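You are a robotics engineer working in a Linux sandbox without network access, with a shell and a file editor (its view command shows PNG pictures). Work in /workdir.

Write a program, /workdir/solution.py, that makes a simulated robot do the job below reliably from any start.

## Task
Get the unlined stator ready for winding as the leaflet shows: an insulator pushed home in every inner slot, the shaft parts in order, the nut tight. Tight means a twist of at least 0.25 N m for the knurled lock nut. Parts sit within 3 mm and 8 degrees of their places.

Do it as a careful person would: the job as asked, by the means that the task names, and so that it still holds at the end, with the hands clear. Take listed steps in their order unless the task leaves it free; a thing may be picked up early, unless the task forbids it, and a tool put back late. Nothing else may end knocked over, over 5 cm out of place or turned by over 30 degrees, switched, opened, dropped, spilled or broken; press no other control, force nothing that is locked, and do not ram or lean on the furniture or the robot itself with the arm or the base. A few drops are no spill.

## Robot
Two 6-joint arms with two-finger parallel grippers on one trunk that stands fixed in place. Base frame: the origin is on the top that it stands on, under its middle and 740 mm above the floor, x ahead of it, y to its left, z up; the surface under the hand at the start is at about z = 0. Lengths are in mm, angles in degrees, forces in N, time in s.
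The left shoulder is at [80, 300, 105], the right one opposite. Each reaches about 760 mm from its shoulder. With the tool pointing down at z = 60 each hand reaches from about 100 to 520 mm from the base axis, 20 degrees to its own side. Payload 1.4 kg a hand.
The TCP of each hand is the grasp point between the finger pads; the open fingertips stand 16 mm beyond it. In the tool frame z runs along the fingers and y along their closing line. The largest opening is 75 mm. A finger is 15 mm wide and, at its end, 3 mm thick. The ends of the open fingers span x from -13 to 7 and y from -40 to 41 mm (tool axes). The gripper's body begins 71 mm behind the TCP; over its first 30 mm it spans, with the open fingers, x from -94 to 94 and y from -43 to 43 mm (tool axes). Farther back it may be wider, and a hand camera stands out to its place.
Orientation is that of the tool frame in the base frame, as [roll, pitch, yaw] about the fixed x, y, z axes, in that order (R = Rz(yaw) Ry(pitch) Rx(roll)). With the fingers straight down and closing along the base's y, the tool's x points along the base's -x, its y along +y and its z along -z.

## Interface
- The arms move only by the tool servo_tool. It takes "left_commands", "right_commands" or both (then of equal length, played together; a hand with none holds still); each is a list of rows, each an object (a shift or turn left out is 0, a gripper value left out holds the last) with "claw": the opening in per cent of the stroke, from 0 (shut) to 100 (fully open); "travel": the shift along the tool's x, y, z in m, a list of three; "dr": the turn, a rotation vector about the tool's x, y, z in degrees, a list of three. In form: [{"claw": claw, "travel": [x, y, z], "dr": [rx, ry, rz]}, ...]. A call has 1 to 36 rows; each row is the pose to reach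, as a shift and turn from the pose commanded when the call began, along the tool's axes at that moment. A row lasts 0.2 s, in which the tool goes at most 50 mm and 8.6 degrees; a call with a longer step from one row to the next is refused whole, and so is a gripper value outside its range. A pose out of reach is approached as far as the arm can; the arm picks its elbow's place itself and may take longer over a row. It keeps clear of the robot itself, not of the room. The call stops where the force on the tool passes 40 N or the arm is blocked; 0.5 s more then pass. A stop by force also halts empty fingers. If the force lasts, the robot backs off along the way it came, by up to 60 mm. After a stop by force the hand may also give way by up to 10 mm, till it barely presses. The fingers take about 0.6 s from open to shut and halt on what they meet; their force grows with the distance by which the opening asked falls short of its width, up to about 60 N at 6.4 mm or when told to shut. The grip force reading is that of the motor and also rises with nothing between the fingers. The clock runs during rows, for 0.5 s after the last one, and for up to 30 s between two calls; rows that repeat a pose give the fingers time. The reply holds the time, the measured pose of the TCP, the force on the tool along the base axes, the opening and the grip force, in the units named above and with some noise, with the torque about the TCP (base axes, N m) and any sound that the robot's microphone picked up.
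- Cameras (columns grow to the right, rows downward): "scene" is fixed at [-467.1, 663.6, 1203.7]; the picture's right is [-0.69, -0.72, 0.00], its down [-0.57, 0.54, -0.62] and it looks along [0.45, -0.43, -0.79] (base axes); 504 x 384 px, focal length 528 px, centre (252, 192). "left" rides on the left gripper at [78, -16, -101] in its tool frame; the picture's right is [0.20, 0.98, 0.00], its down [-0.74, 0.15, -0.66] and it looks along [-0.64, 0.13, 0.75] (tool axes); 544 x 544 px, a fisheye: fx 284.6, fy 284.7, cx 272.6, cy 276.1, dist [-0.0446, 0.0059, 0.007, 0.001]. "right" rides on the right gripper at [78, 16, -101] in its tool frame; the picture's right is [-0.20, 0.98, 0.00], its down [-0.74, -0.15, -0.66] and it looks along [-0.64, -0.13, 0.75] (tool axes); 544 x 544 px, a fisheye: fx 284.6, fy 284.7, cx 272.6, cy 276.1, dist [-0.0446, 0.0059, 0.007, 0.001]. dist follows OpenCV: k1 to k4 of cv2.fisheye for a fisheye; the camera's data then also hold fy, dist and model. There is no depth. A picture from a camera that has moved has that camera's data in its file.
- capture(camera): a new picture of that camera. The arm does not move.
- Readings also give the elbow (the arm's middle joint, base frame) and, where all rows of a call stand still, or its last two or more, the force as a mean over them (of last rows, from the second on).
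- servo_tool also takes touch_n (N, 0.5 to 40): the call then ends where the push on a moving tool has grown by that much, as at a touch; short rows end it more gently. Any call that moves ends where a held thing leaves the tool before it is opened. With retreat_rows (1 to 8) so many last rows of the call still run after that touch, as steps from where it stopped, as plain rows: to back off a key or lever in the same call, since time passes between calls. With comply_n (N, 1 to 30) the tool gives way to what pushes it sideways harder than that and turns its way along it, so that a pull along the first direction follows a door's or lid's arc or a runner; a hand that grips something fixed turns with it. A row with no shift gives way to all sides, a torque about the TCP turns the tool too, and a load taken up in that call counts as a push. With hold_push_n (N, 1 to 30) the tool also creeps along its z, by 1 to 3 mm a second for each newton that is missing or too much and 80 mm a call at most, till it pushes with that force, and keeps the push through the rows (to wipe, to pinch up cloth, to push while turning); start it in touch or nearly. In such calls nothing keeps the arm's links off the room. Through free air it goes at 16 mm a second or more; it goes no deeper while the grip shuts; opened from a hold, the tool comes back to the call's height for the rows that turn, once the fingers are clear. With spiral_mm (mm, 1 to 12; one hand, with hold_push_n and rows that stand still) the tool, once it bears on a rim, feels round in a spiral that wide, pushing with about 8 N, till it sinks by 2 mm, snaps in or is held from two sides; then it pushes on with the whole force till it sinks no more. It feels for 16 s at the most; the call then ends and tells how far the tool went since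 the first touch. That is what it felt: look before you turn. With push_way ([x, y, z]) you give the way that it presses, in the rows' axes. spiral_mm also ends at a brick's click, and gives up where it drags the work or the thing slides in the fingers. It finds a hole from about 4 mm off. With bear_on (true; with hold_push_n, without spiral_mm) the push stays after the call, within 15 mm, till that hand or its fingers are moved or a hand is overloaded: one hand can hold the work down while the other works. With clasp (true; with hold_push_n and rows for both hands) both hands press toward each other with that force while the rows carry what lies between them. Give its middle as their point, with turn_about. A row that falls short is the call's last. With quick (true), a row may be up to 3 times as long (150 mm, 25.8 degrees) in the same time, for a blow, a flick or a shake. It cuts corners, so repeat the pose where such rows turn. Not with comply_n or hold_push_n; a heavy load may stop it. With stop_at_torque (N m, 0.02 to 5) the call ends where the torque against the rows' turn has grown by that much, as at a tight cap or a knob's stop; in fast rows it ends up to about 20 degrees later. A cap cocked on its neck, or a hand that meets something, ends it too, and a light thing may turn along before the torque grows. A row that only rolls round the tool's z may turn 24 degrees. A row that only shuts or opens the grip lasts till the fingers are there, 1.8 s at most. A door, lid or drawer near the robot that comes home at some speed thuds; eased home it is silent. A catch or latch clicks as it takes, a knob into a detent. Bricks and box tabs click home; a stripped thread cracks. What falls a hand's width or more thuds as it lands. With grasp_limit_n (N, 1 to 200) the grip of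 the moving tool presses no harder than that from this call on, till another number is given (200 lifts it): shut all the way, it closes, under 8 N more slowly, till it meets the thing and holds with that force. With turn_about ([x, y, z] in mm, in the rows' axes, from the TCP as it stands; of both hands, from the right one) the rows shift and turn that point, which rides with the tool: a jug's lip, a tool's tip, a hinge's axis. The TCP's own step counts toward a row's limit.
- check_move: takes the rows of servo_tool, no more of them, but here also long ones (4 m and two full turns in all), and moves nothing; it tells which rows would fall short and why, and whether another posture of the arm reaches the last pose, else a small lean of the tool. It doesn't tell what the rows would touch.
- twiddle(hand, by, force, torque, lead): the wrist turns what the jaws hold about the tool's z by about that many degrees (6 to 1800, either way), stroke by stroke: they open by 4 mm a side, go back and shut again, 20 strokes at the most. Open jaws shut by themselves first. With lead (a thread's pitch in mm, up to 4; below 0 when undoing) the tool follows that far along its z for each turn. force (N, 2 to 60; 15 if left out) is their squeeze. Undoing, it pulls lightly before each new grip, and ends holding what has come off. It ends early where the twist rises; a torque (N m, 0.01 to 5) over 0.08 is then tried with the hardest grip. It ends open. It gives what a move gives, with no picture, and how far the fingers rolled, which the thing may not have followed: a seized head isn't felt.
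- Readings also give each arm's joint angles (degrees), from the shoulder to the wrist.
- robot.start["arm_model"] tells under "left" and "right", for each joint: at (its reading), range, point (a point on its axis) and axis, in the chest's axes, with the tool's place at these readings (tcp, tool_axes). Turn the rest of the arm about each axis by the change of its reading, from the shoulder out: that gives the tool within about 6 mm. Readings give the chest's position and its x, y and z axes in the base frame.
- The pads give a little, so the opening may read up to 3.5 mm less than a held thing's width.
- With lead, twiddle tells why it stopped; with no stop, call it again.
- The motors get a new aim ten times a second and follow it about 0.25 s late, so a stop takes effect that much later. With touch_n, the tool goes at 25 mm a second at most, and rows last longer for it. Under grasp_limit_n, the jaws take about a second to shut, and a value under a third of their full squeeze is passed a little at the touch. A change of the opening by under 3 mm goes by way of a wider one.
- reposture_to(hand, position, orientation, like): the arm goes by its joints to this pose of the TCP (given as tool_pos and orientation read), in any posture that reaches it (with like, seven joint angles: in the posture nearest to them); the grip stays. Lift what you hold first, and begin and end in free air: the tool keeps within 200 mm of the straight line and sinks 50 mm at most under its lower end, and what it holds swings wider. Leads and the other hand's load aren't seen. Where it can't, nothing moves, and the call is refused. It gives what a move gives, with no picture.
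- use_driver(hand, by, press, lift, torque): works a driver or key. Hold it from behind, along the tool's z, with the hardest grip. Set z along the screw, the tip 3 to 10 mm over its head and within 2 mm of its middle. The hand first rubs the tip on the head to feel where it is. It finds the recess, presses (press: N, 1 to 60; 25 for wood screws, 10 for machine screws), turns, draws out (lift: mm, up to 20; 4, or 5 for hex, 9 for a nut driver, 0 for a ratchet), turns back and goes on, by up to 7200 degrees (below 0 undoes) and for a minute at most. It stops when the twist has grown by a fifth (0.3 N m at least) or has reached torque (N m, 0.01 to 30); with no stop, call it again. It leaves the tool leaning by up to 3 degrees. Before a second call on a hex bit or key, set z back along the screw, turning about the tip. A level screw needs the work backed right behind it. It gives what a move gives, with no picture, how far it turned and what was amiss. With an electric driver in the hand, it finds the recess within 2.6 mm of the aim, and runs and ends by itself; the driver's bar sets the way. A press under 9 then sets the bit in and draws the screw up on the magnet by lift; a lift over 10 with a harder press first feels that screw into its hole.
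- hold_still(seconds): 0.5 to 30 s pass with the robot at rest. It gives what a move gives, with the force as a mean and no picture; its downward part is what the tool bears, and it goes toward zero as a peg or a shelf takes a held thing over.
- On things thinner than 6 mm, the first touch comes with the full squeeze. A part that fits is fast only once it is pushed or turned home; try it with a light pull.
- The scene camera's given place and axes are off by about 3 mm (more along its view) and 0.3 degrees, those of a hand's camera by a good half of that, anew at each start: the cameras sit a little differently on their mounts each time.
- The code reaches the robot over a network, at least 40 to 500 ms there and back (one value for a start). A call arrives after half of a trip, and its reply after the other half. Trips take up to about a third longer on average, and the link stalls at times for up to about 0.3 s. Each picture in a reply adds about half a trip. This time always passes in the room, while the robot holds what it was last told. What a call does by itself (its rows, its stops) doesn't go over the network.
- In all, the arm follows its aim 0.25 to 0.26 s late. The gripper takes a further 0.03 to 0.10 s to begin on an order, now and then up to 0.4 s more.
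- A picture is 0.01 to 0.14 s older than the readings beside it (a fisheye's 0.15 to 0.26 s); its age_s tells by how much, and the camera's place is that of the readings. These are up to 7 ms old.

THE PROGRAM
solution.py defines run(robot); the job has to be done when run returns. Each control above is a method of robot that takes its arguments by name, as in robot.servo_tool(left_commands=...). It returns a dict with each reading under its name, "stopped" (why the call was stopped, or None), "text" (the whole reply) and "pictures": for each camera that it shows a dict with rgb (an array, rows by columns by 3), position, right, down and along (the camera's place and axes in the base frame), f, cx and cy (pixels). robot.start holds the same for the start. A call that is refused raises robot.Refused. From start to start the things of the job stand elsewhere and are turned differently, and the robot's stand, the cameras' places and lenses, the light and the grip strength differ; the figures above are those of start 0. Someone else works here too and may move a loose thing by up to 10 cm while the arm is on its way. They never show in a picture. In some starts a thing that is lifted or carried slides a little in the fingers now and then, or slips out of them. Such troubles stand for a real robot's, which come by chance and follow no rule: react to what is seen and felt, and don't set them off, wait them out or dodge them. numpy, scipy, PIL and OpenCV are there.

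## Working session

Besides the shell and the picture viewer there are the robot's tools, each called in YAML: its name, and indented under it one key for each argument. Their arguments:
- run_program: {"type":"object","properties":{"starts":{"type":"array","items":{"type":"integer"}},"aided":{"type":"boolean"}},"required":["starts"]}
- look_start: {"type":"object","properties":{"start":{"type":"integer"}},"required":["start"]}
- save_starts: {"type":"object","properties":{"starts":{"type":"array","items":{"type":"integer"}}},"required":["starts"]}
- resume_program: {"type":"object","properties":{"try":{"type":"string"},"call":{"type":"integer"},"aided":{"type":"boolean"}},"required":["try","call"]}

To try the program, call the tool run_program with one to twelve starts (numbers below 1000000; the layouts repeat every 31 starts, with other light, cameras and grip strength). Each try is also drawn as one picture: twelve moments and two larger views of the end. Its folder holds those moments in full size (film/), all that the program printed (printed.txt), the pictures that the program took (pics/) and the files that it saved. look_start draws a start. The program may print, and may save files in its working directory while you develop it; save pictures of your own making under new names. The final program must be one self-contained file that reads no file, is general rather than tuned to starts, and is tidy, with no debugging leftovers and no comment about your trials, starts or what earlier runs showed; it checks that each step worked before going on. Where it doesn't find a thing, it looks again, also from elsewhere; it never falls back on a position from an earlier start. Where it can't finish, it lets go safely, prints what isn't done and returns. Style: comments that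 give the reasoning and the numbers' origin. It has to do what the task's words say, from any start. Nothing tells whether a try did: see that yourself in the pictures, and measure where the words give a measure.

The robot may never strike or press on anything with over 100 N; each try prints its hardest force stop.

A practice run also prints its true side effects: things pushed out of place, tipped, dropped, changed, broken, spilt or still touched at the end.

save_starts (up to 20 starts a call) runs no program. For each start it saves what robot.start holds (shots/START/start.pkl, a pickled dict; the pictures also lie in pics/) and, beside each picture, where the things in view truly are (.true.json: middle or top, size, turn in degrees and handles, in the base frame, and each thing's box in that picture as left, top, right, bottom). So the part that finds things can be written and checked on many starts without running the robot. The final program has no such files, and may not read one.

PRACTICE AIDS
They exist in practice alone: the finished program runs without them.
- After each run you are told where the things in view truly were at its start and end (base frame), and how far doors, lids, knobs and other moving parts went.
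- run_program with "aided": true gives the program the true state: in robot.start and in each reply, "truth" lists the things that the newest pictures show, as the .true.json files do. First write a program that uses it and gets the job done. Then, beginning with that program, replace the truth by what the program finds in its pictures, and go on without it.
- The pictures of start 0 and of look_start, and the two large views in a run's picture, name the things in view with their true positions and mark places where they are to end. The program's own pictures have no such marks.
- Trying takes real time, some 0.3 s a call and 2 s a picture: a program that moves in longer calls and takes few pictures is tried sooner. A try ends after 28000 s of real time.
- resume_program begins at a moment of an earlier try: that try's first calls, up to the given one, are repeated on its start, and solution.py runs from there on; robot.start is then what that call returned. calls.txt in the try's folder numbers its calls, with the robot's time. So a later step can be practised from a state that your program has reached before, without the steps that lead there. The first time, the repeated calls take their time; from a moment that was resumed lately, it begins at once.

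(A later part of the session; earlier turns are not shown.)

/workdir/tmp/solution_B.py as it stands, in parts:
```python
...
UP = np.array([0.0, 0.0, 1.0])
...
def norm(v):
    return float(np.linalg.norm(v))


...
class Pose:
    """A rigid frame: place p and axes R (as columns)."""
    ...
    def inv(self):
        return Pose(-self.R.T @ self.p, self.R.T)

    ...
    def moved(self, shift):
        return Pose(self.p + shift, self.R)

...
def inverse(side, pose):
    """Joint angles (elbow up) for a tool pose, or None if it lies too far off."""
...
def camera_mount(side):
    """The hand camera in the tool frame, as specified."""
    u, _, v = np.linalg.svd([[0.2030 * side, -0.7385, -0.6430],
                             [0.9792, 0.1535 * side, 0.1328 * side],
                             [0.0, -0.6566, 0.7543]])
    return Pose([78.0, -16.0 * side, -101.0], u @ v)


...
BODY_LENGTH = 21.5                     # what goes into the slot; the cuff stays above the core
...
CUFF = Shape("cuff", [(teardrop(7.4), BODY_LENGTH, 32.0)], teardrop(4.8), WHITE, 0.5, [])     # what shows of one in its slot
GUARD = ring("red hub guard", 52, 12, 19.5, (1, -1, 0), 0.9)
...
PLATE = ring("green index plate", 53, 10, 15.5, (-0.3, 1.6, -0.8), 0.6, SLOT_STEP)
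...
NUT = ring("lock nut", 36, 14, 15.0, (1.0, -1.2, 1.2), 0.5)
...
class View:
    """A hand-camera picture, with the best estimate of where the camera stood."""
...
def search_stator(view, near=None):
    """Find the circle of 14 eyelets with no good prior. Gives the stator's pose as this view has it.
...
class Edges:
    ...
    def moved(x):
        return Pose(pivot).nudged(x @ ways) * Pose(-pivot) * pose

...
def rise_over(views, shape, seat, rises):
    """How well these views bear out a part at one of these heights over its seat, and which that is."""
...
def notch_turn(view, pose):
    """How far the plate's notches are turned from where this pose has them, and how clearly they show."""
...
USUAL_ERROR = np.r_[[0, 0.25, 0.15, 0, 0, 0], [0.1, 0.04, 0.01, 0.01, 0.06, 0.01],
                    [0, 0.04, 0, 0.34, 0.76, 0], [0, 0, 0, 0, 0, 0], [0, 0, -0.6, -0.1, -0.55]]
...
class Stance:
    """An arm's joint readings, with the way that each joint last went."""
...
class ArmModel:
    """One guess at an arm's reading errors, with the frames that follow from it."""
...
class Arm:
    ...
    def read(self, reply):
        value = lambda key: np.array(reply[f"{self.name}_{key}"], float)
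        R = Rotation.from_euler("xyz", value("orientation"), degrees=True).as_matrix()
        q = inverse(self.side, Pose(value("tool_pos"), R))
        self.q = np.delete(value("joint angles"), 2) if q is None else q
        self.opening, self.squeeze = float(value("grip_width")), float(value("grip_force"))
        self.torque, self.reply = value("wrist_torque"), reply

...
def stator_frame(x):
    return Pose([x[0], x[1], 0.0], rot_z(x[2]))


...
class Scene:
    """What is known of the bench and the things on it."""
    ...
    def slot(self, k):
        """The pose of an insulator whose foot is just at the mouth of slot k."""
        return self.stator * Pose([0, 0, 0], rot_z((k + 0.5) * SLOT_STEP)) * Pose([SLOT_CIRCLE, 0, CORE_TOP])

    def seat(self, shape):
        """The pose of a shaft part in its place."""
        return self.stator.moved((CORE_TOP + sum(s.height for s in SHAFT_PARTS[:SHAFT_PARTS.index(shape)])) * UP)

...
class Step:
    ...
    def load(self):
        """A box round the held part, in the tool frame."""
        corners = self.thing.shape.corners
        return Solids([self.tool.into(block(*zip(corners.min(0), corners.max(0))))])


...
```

View /workdir/tmp/a.png

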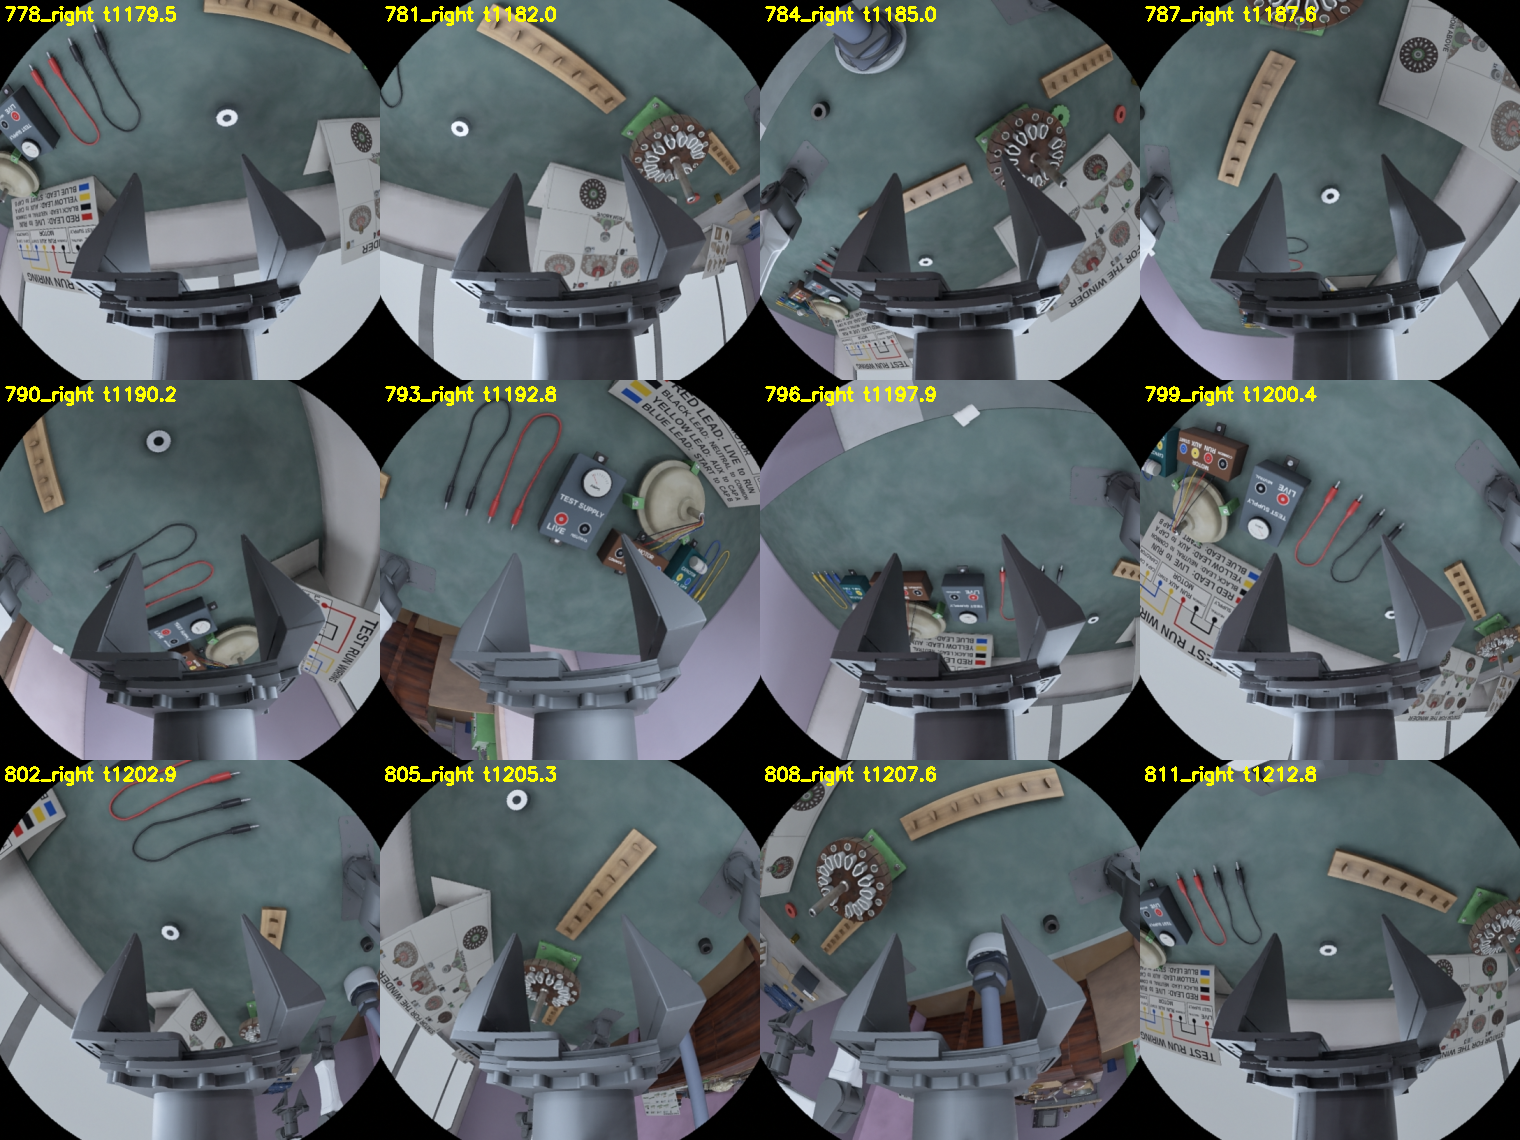

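```bash
cd /workdir; export OMP_NUM_THREADS=1; cat > tmp/fin.py <<'E'
import cv2,numpy as np,glob,json,sys
def proj(c,P):
    X=(np.array(P)-c['position'])@np.array([c['right'],c['down'],c['along']]).T
    r=np.hypot(X[0],X[1]); t=np.arctan2(r,X[2]); return np.array([c['cx'],c['cy']])+X[:2]/r*t*c['f'],np.linalg.norm(X)
rows=[]
for spec in sys.argv[2:]:
    s,x,y=spec.split(',')
    fs=sorted(glob.glob('runs/%s_start%s/pics/*.png'%(sys.argv[1],s)),key=lambda f:int(f.split('/')[-1].split('_')[0]))[-3:]
    ims=[]
    for f in fs:
        c=json.load(open(f[:-3]+'json')); u,d=proj(c,[float(x),float(y),100]); h=int(100*c['f']/d)
        im=cv2.resize(cv2.getRectSubPix(cv2.imread(f),(2*h,2*h),tuple(map(float,u))),(300,300),interpolation=cv2.INTER_CUBIC)
        cv2.putText(im,s,(4,20),0,0.7,(0,255,255),2); ims.append(im)
    rows.append(np.hstack(ims))
if len(rows)%2: rows.append(0*rows[0])
cv2.imwrite('tmp/a.png',np.vstack([np.hstack(rows[i:i+2]) for i in range(0,len(rows),2)]))
E
python3 tmp/fin.py 032 100,285,40 101,285,40 102,285,190 103,285,-10 104,285,190 105,285,-110; cp tmp/a.png tmp/b.png; python3 tmp/fin.py 032 106,285,-10 107,285,90 108,285,40 109,235,-60 110,285,290
```

```text
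(no output)
```

View /workdir/tmp/b.png

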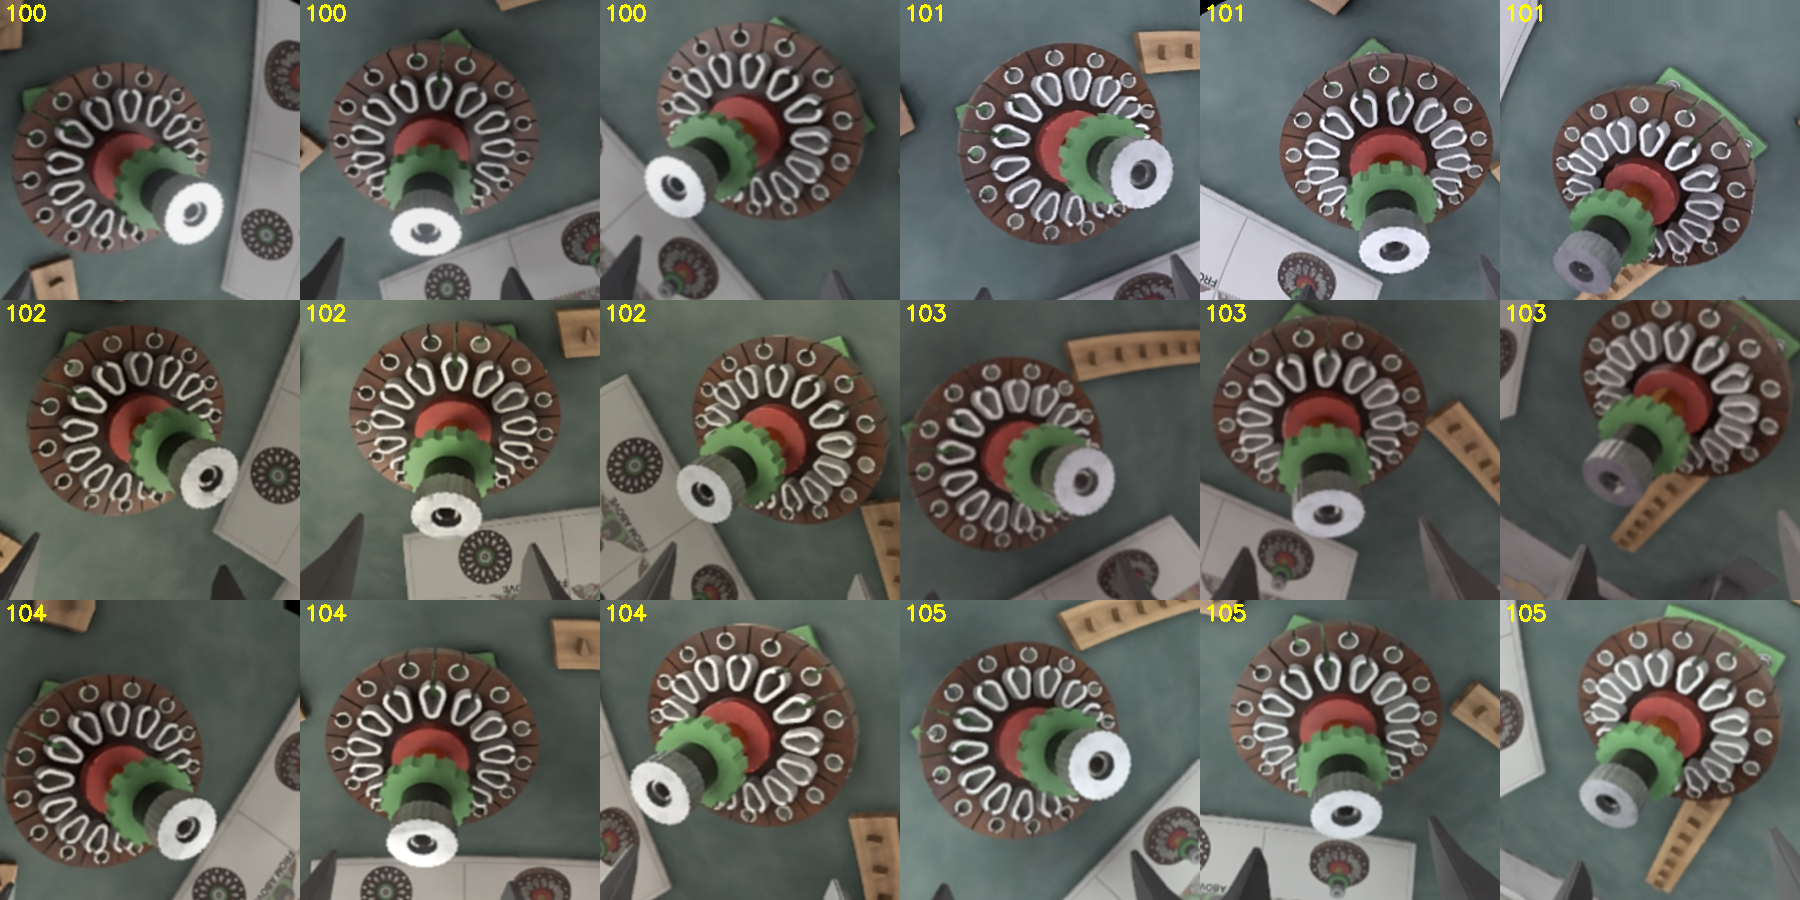

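View /workdir/tmp/a.png

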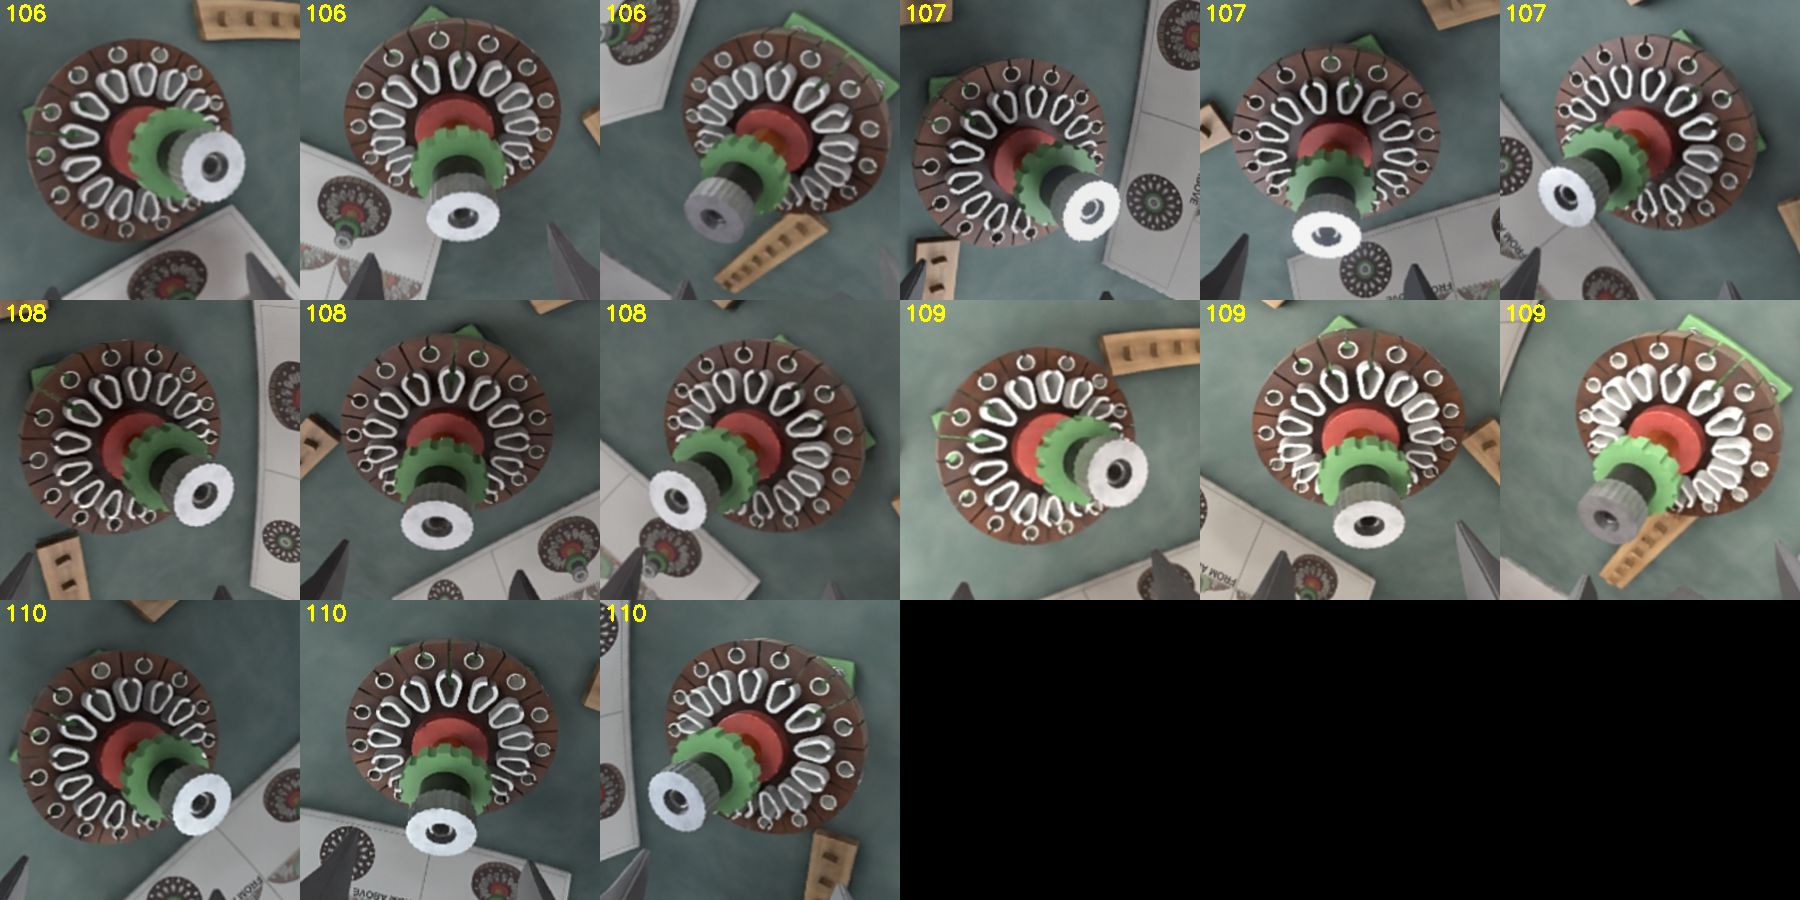

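```bash
cd /workdir; export OMP_NUM_THREADS=1; sed -n 423,461p runs/032_start111/calls.txt | awk '{printf "%s %s %.1f; ", $1, substr($4,1,5), $2-p; p=$2}'; echo; cat > tmp/meas.py <<'E'
import glob,json,sys
exec(open('/workdir/tmp/solution_B.py').read())
class A: pass
def view(f):
    c=json.load(open(f[:-3]+'json')); c['rgb']=cv2.imread(f)[:,:,::-1].copy(); side=1 if 'left' in f else -1
    a=A(); a.opening=75; a.side=side; a.model=ArmModel(side,USUAL_ERROR)
    u,_,v=np.linalg.svd(np.array([c[k] for k in ('right','down','along')]).T)
    q=inverse(side,Pose(c['position'],u@v)*camera_mount(side).inv())
    return View(c,a,Stance(side,q,np.zeros(6)))
for spec in sys.argv[2:]:
    s,x,y=spec.split(','); st=stator_frame([float(x),float(y),-2.9]); sc=Scene(st)
    fs=sorted(glob.glob('runs/%s_start%s/pics/*.png'%(sys.argv[1],s)),key=lambda f:int(f.split('/')[-1].split('_')[0]))[3:]
    vs=[v for v in map(view,fs[-3:]) if search_stator(v,st) is not None]
    nt=[notch_turn(v,sc.seat(PLATE)) for v in vs]
    # the last pictures before the guard went on: three inspection views in a row
    nums=[int(f.split('/')[-1].split('_')[0]) for f in fs]; cuffs=None
    for i in range(len(fs)-10,40,-1):
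        if nums[i]-nums[i-1]<=4 and nums[i-1]-nums[i-2]<=4:
            ws=[v for v in map(view,fs[i-2:i+1]) if search_stator(v,st) is not None]
            if len(ws)>=2 and rise_over(ws,GUARD,sc.seat(GUARD),np.arange(-1,1.1,.5))[0]<0.4:
                cuffs=np.array([rise_over(ws,CUFF,sc.slot(k).moved(-BODY_LENGTH*UP),np.arange(-1,16,.5)) for k in range(14)]); break
    print(s,len(vs),'notch',[(round(a,1),round(b,2)) for a,b in nt],'nut',np.round(rise_over(vs,NUT,sc.seat(NUT),np.arange(-3,12,.25)),2),
          'cuffs',None if cuffs is None else (nums[i],'least match %.2f'%cuffs[:,0].min(),'highest %.1f'%cuffs[:,1].max()),flush=True)
E
python3 tmp/meas.py 032 100,285,40 101,285,40 102,285,190 103,285,-10 104,285,190 105,285,-110 | sed 's/np.float64//g' & python3 tmp/meas.py 032 106,285,-10 107,285,90 108,285,40 109,235,-60 110,285,290 | sed 's/np.float64//g'; wait
```

```text
423 servo 645.1; 424 check 0.1; 425 servo 1.2; 426 captu 0.1; 427 check 0.2; 428 servo 1.4; 429 captu 0.1; 430 check 0.3; 431 servo 2.2; 432 servo 2.0; 433 servo 2.0; 434 servo 3.2; 435 servo 3.4; 436 servo 3.3; 437 servo 0.8; 438 servo 1.4; 439 check 0.1; 440 servo 1.2; 441 captu 0.1; 442 check 0.2; 443 servo 1.4; 444 captu 0.1; 445 check 0.2; 446 servo 2.3; 447 servo 2.0; 448 servo 3.2; 449 servo 3.4; 450 servo 1.6; 451 servo 1.3; 452 servo 1.2; 453 servo 2.2; 454 servo 2.4; 455 servo 1.4; 456 check 0.3; 457 servo 7.2; 458 check 0.2; 459 servo 5.6; 460 captu 0.0; 461 check 0.2; 
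106 3 notch [(-0.3, (0.31)), (-0.2, (0.26)), (-1.2, (0.18))] nut [ 0.78 -2.  ] cuffs (541, 'least match 0.67', 'highest 2.0')
107 3 notch [(-1.0, (0.39)), (-0.9, (0.44)), (0.7, (0.41))] nut [ 0.74 -1.75] cuffs (681, 'least match 0.43', 'highest 1.0')
108 3 notch [(-2.8, (0.2)), (-3.7, (0.21)), (-1.2, (0.35))] nut [ 0.82 -2.5 ] cuffs (567, 'least match 0.44', 'highest 0.5')
109 3 notch [(-0.2, (0.4)), (-0.6, (0.33)), (-0.4, (0.19))] nut [ 0.78 -2.  ] cuffs (864, 'least match 0.19', 'highest 1.5')
110 3 notch [(1.4, (0.36)), (1.6, (0.34)), (0.5, (0.33))] nut [ 0.78 -2.25] cuffs (553, 'least match 0.55', 'highest 1.0')
100 3 notch [(-1.4, (0.22)), (-1.3, (0.23)), (-0.0, (0.38))] nut [ 0.76 -1.75] cuffs (635, 'least match 0.02', 'highest 13.5')
101 3 notch [(1.6, (0.4)), (1.6, (0.28)), (2.0, (0.2))] nut [ 0.8 -2.5] cuffs (588, 'least match 0.49', 'highest 1.5')
102 3 notch [(1.7, (0.21)), (1.1, (0.22)), (-0.1, (0.25))] nut [ 0.75 -2.  ] cuffs (723, 'least match 0.53', 'highest 0.5')
103 3 notch [(0.1, (0.35)), (-0.3, (0.35)), (1.2, (0.18))] nut [ 0.77 -2.25] cuffs (672, 'least match 0.45', 'highest 1.0')
104 3 notch [(0.5, (0.16)), (0.8, (0.19)), (-1.2, (0.29))] nut [ 0.8  -2.25] cuffs (556, 'least match 0.13', 'highest 1.5')
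105 3 notch [(-1.0, (0.34)), (3.2, (0.06)), (-0.0, (0.28))] nut [ 0.8 -1.5] cuffs (700, 'least match 0.52', 'highest 2.5')
```

```bash
cd /workdir; export OMP_NUM_THREADS=1; python3 - <<'E'
import cv2,numpy as np,glob,json
exec(open('tmp/fin.py').read().split('rows=[]')[0])
rows=[]
for s,x,y,n in ((100,285,40,635),(104,285,190,556),(109,235,-60,864)):
    fs=sorted(glob.glob('runs/032_start%s/pics/*.png'%s),key=lambda f:int(f.split('/')[-1].split('_')[0]))
    i=[int(f.split('/')[-1].split('_')[0]) for f in fs].index(n); ims=[]
    for f in fs[i-2:i+3]:
        c=json.load(open(f[:-3]+'json')); u,d=proj(c,[x,y,90]); h=int(100*c['f']/d)
        im=cv2.resize(cv2.getRectSubPix(cv2.imread(f),(2*h,2*h),tuple(map(float,np.clip(u,0,543)))),(360,360),interpolation=cv2.INTER_CUBIC)
        cv2.putText(im,'%s %s'%(s,f.split('/')[-1][:-4]),(4,20),0,0.7,(0,255,255),2); ims.append(im)
    rows.append(np.hstack(ims))
cv2.imwrite('tmp/a.png',np.vstack(rows))
E
```

```text
(no output)
```

View /workdir/tmp/a.png

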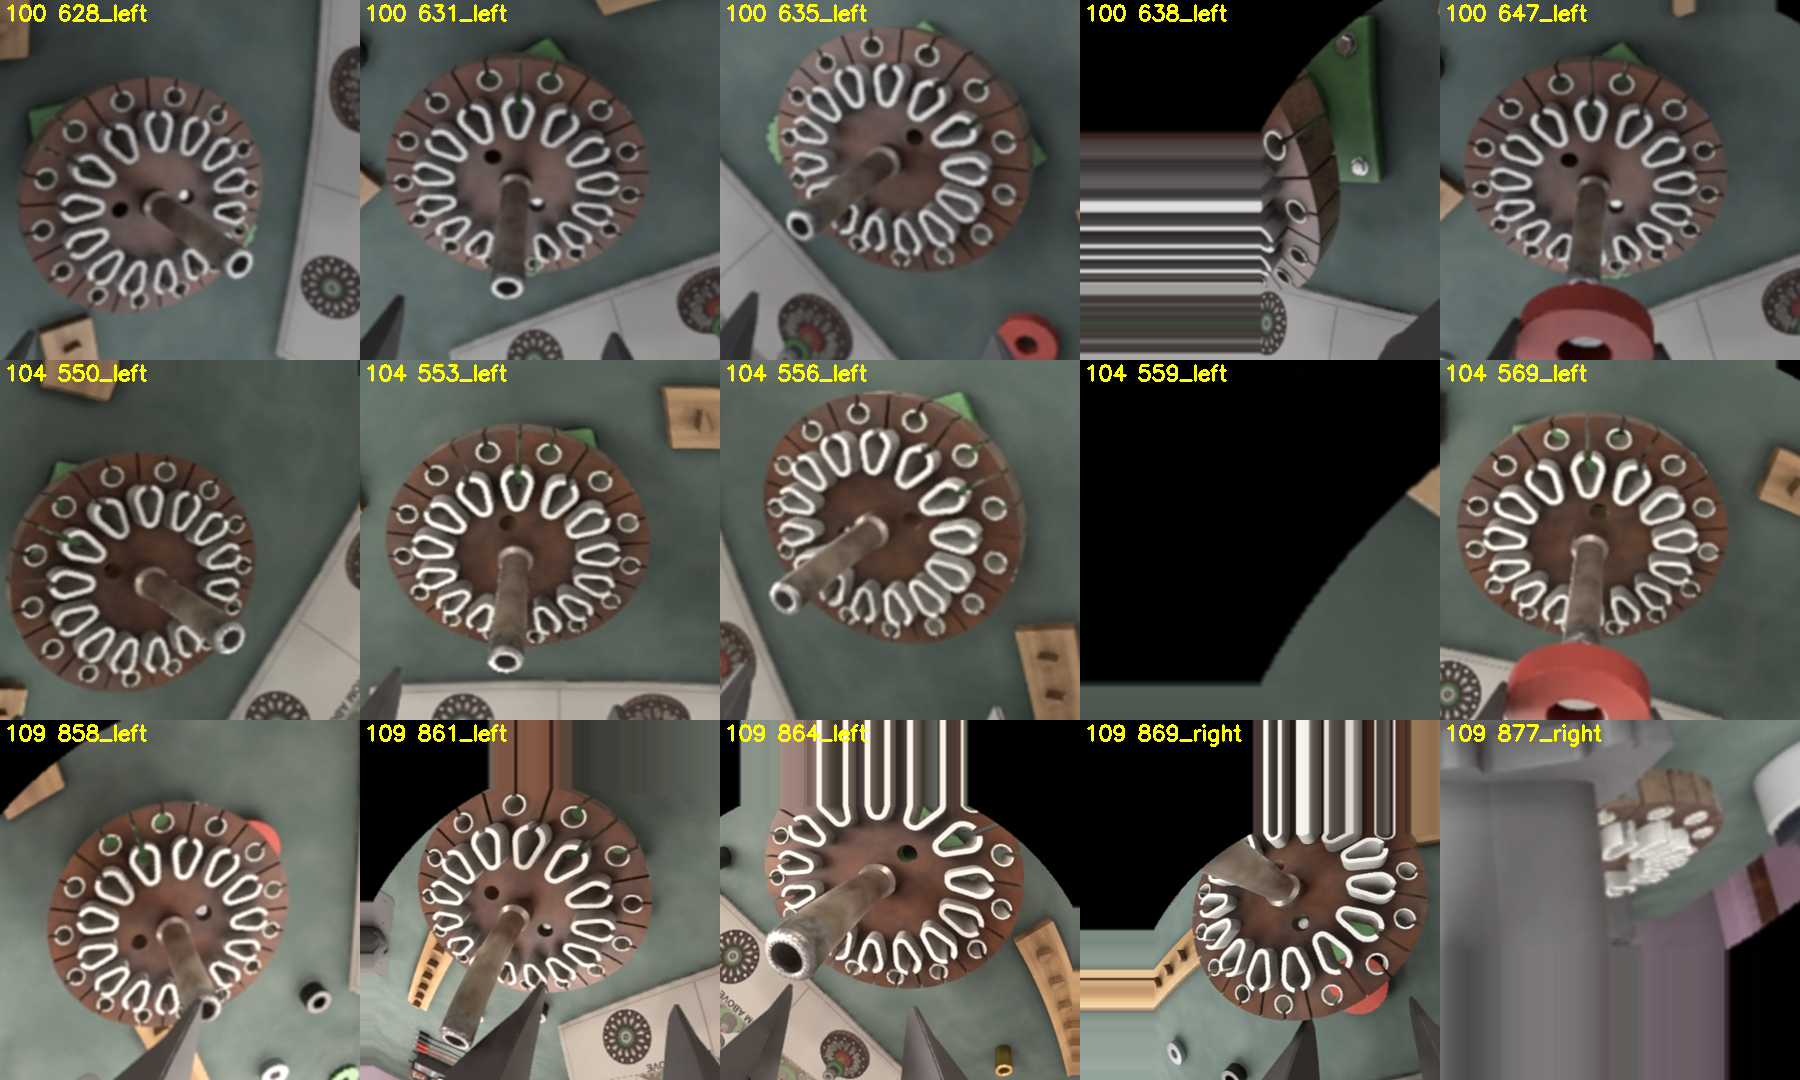

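```bash
cd /workdir; cat > solution.py <<'E'
def run(robot):
    keys = ("time", "right_tool_pos", "right_orientation", "right_grip_width", "right_grip_force")
    def show(tag, r):
        print(tag, [r.get(k) for k in keys], r.get("stopped"))
    show("start", robot.start)
    robot.capture(camera="right"); robot.capture(camera="scene")
    show("close", robot.servo_tool(right_commands=[{"claw": 4 / 0.75, "travel": [0, 0, 0.001 * min(i, 3)]} for i in range(8)]))
    robot.capture(camera="right")
    show("up", robot.servo_tool(right_commands=[{"travel": [0, 0, -0.005 * i]} for i in range(1, 7)]))
    robot.capture(camera="right")
E
```

```text
(no output)
```

resume_program:
  try: "032_start111"
  call: 452
  aided: true

```text
start 111: the program ran to its end; ended at 691 s after 6 calls; force stops 0; side effects: none; picture: runs/033_start111/film.png
truly, at the start (base frame, mm): slot insulator middle [290.0, 426.0, 11.0], turned -180.0 degrees; slot insulator middle [289.0, 360.0, 16.0], turned -114.0 degrees; slot insulator middle [231.0, 322.0, 28.0], turned 0.0 degrees; slot insulator middle [355.0, 307.0, 16.0], turned 112.0 degrees; slot insulator middle [190.0, 254.0, 16.0], turned 92.0 degrees; slot insulator middle [156.0, 201.0, 16.0], turned -120.0 degrees; slot insulator middle [411.0, 91.0, 16.0], turned -47.0 degrees; slot insulator middle [177.0, 32.0, 16.0], turned 93.0 degrees; slot insulator middle [265.0, -38.0, 28.0], turned -179.0 degrees; slot insulator middle [304.0, -93.0, 16.0], turned 66.0 degrees; slot insulator middle [252.0, -170.0, 28.0], turned -13.0 degrees; slot insulator middle [356.0, -201.0, 16.0], turned 64.0 degrees; slot insulator middle [294.0, -302.0, 16.0], turned 98.0 degrees; red hub guard middle [410.0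, 433.0, 6.0], turned 112.0 degrees; brass shaft spacer middle [348.0, 543.0, 17.0], turned 96.0 degrees; green index plate middle [302.0, 210.0, 5.0], turned -74.0 degrees
truly, at the end (base frame, mm): slot insulator middle [290.0, 426.0, 11.0], turned -180.0 degrees; slot insulator middle [250.0, 120.0, 73.0], turned 140.0 degrees; slot insulator middle [307.0, 131.0, 73.0], turned 61.0 degrees; slot insulator middle [263.0, 50.0, 73.0], turned -118.0 degrees; slot insulator middle [322.0, 117.0, 73.0], turned 36.0 degrees; slot insulator middle [283.0, 45.0, 73.0], turned -93.0 degrees; slot insulator middle [329.0, 78.0, 73.0], turned -15.0 degrees; slot insulator middle [411.0, 91.0, 16.0], turned -47.0 degrees; slot insulator middle [248.0, 63.0, 73.0], turned -144.0 degrees; slot insulator middle [330.0, 99.0, 73.0], turned 10.0 degrees; slot insulator middle [287.0, 136.0, 73.0], turned 87.0 degrees; slot insulator middle [240.0, 82.0, 73.0], turned -169.0 degrees; slot insulator middle [241.0, 103.0, 73.0], turned 164.0 degrees; slot insulator middle [303.0, 48.0, 73.0], turned -67.0 degrees; red hub guard middle [410.0, 433.0, 6.0], turned 112.0 degrees; brass shaft spacer middle [348.0, 543.0, 17.0], turned 96.0 degrees
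start [685.1, [239.8, 82.1, 130.3], [-178.8, -25.3, 1.8], 20.8, 0.1] None
close [688.8, [241.0, 82.4, 132.3], [-178.5, -25.4, 1.4], 4.9, 0.0] None
up [690.7, [231.7, 79.3, 155.0], [-178.9, -25.2, 1.3], 4.9, 0.1] None
```

```bash
cd /workdir; cp solution.py tmp/probe111.py; cp tmp/solution_B.py solution.py; ls -dt runs/* | head -2; ls $(ls -dt runs/* | head -1)/pics | tail
```

```text
runs/033_start111
runs/032_start109
501_right.json
501_right.png
502_scene.json
502_scene.png
504_right.json
504_right.png
506_right.json
506_right.png
```

```bash
cd /workdir; for r in runs/032_* runs/033_*; do echo $r $(stat -c %y $r/solution.py | cut -c12-19) $(stat -c %y $r/pics/000_left.png 2>/dev/null | cut -c12-19) $(stat -c %y $r/film.png | cut -c12-19); done; cat runs/02[7-9]*/printed.txt runs/030*/printed.txt | grep " pushed " | awk '{s=-$NF; n++; if (s<=-0.7||s>=4.5) print} END {print n}'; uptime
```

```text
runs/032_start100 12:41:33 00:00:00 00:00:00
runs/032_start101 12:40:50 00:00:00 00:00:00
runs/032_start102 12:40:14 00:00:00 00:00:00
runs/032_start103 12:40:52 00:00:00 00:00:00
runs/032_start104 12:40:14 00:00:00 00:00:00
runs/032_start105 12:40:15 00:00:00 00:00:00
runs/032_start106 12:41:34 00:00:00 00:00:00
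runs/032_start107 12:41:32 00:00:00 00:00:00
runs/032_start108 12:41:28 00:00:00 00:00:00
runs/032_start109 12:40:15 00:00:00 00:00:00
runs/032_start110 12:40:50 00:00:00 00:00:00
runs/032_start111 12:40:44 00:00:00 00:00:00
runs/033_start111 15:02:22 00:00:00
    218 pushed [-0.3 -1.2  0.9] 0.2 left 0.9
    418 pushed [-13.4   5.8   6. ] 12.04 left 6.0
    143 pushed [ 3.4 -3.6 -6.1] 5.79 left -6.1
    219 pushed [ 1.2 -0.2  0.9] 0.61 left 0.92
513
 15:30:55 up 21:14,  0 users,  load average: 0.01, 0.02, 0.00
```

View /workdir/runs/033_start111/pics/501_right.png

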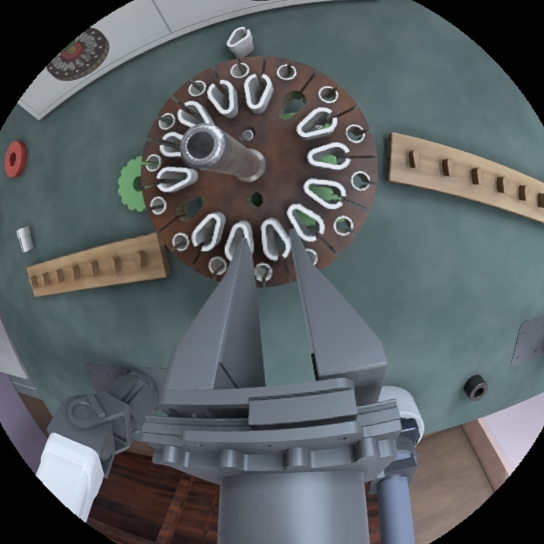

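```bash
cd /workdir; cmp solution.py runs/032_start100/solution.py && cmp solution.py runs/032_start111/solution.py && echo identical; python3 tmp/lint.py; grep -nE "open\(|pickle|truth|DBG|aided" solution.py; cat runs/032_*/printed.txt | sed -E 's/slot [0-9]+/slot N/' | sort | uniq -c | sort -rn | cut -c1-130
```

```text
identical
undefined set()
unused {None, '_', '__mul__', 'run'}
attrs unused set()
long lines []
     18 the right arm would come too near the robot itself
     11 the insulator didn't go into slot N
     11 The stator is ready for winding.
      4 something is in the right hand's way
      4 no insulator is to be seen
      2 the right hand has no clear way
      2 the right arm stopped: right hand out of reach, approached as far as the arm can
      1 the stator didn't show where it was, and has been looked at again
      1 the nut's thread didn't take
      1 the jaws didn't close on the insulator
      1 the insulator has moved in the jaws
      1 Not done: line 1 of the slots; push the insulators home; put on the red hub guard; put on the brass spacer; put on the gre
```

```bash
cd /workdir && wc -l solution.py && cmp solution.py tmp/solution_B.py && echo identical && python3 -c "import ast;ast.parse(open('solution.py').read());print('parses')"
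```

```text
2557 solution.py
identical
parses
```

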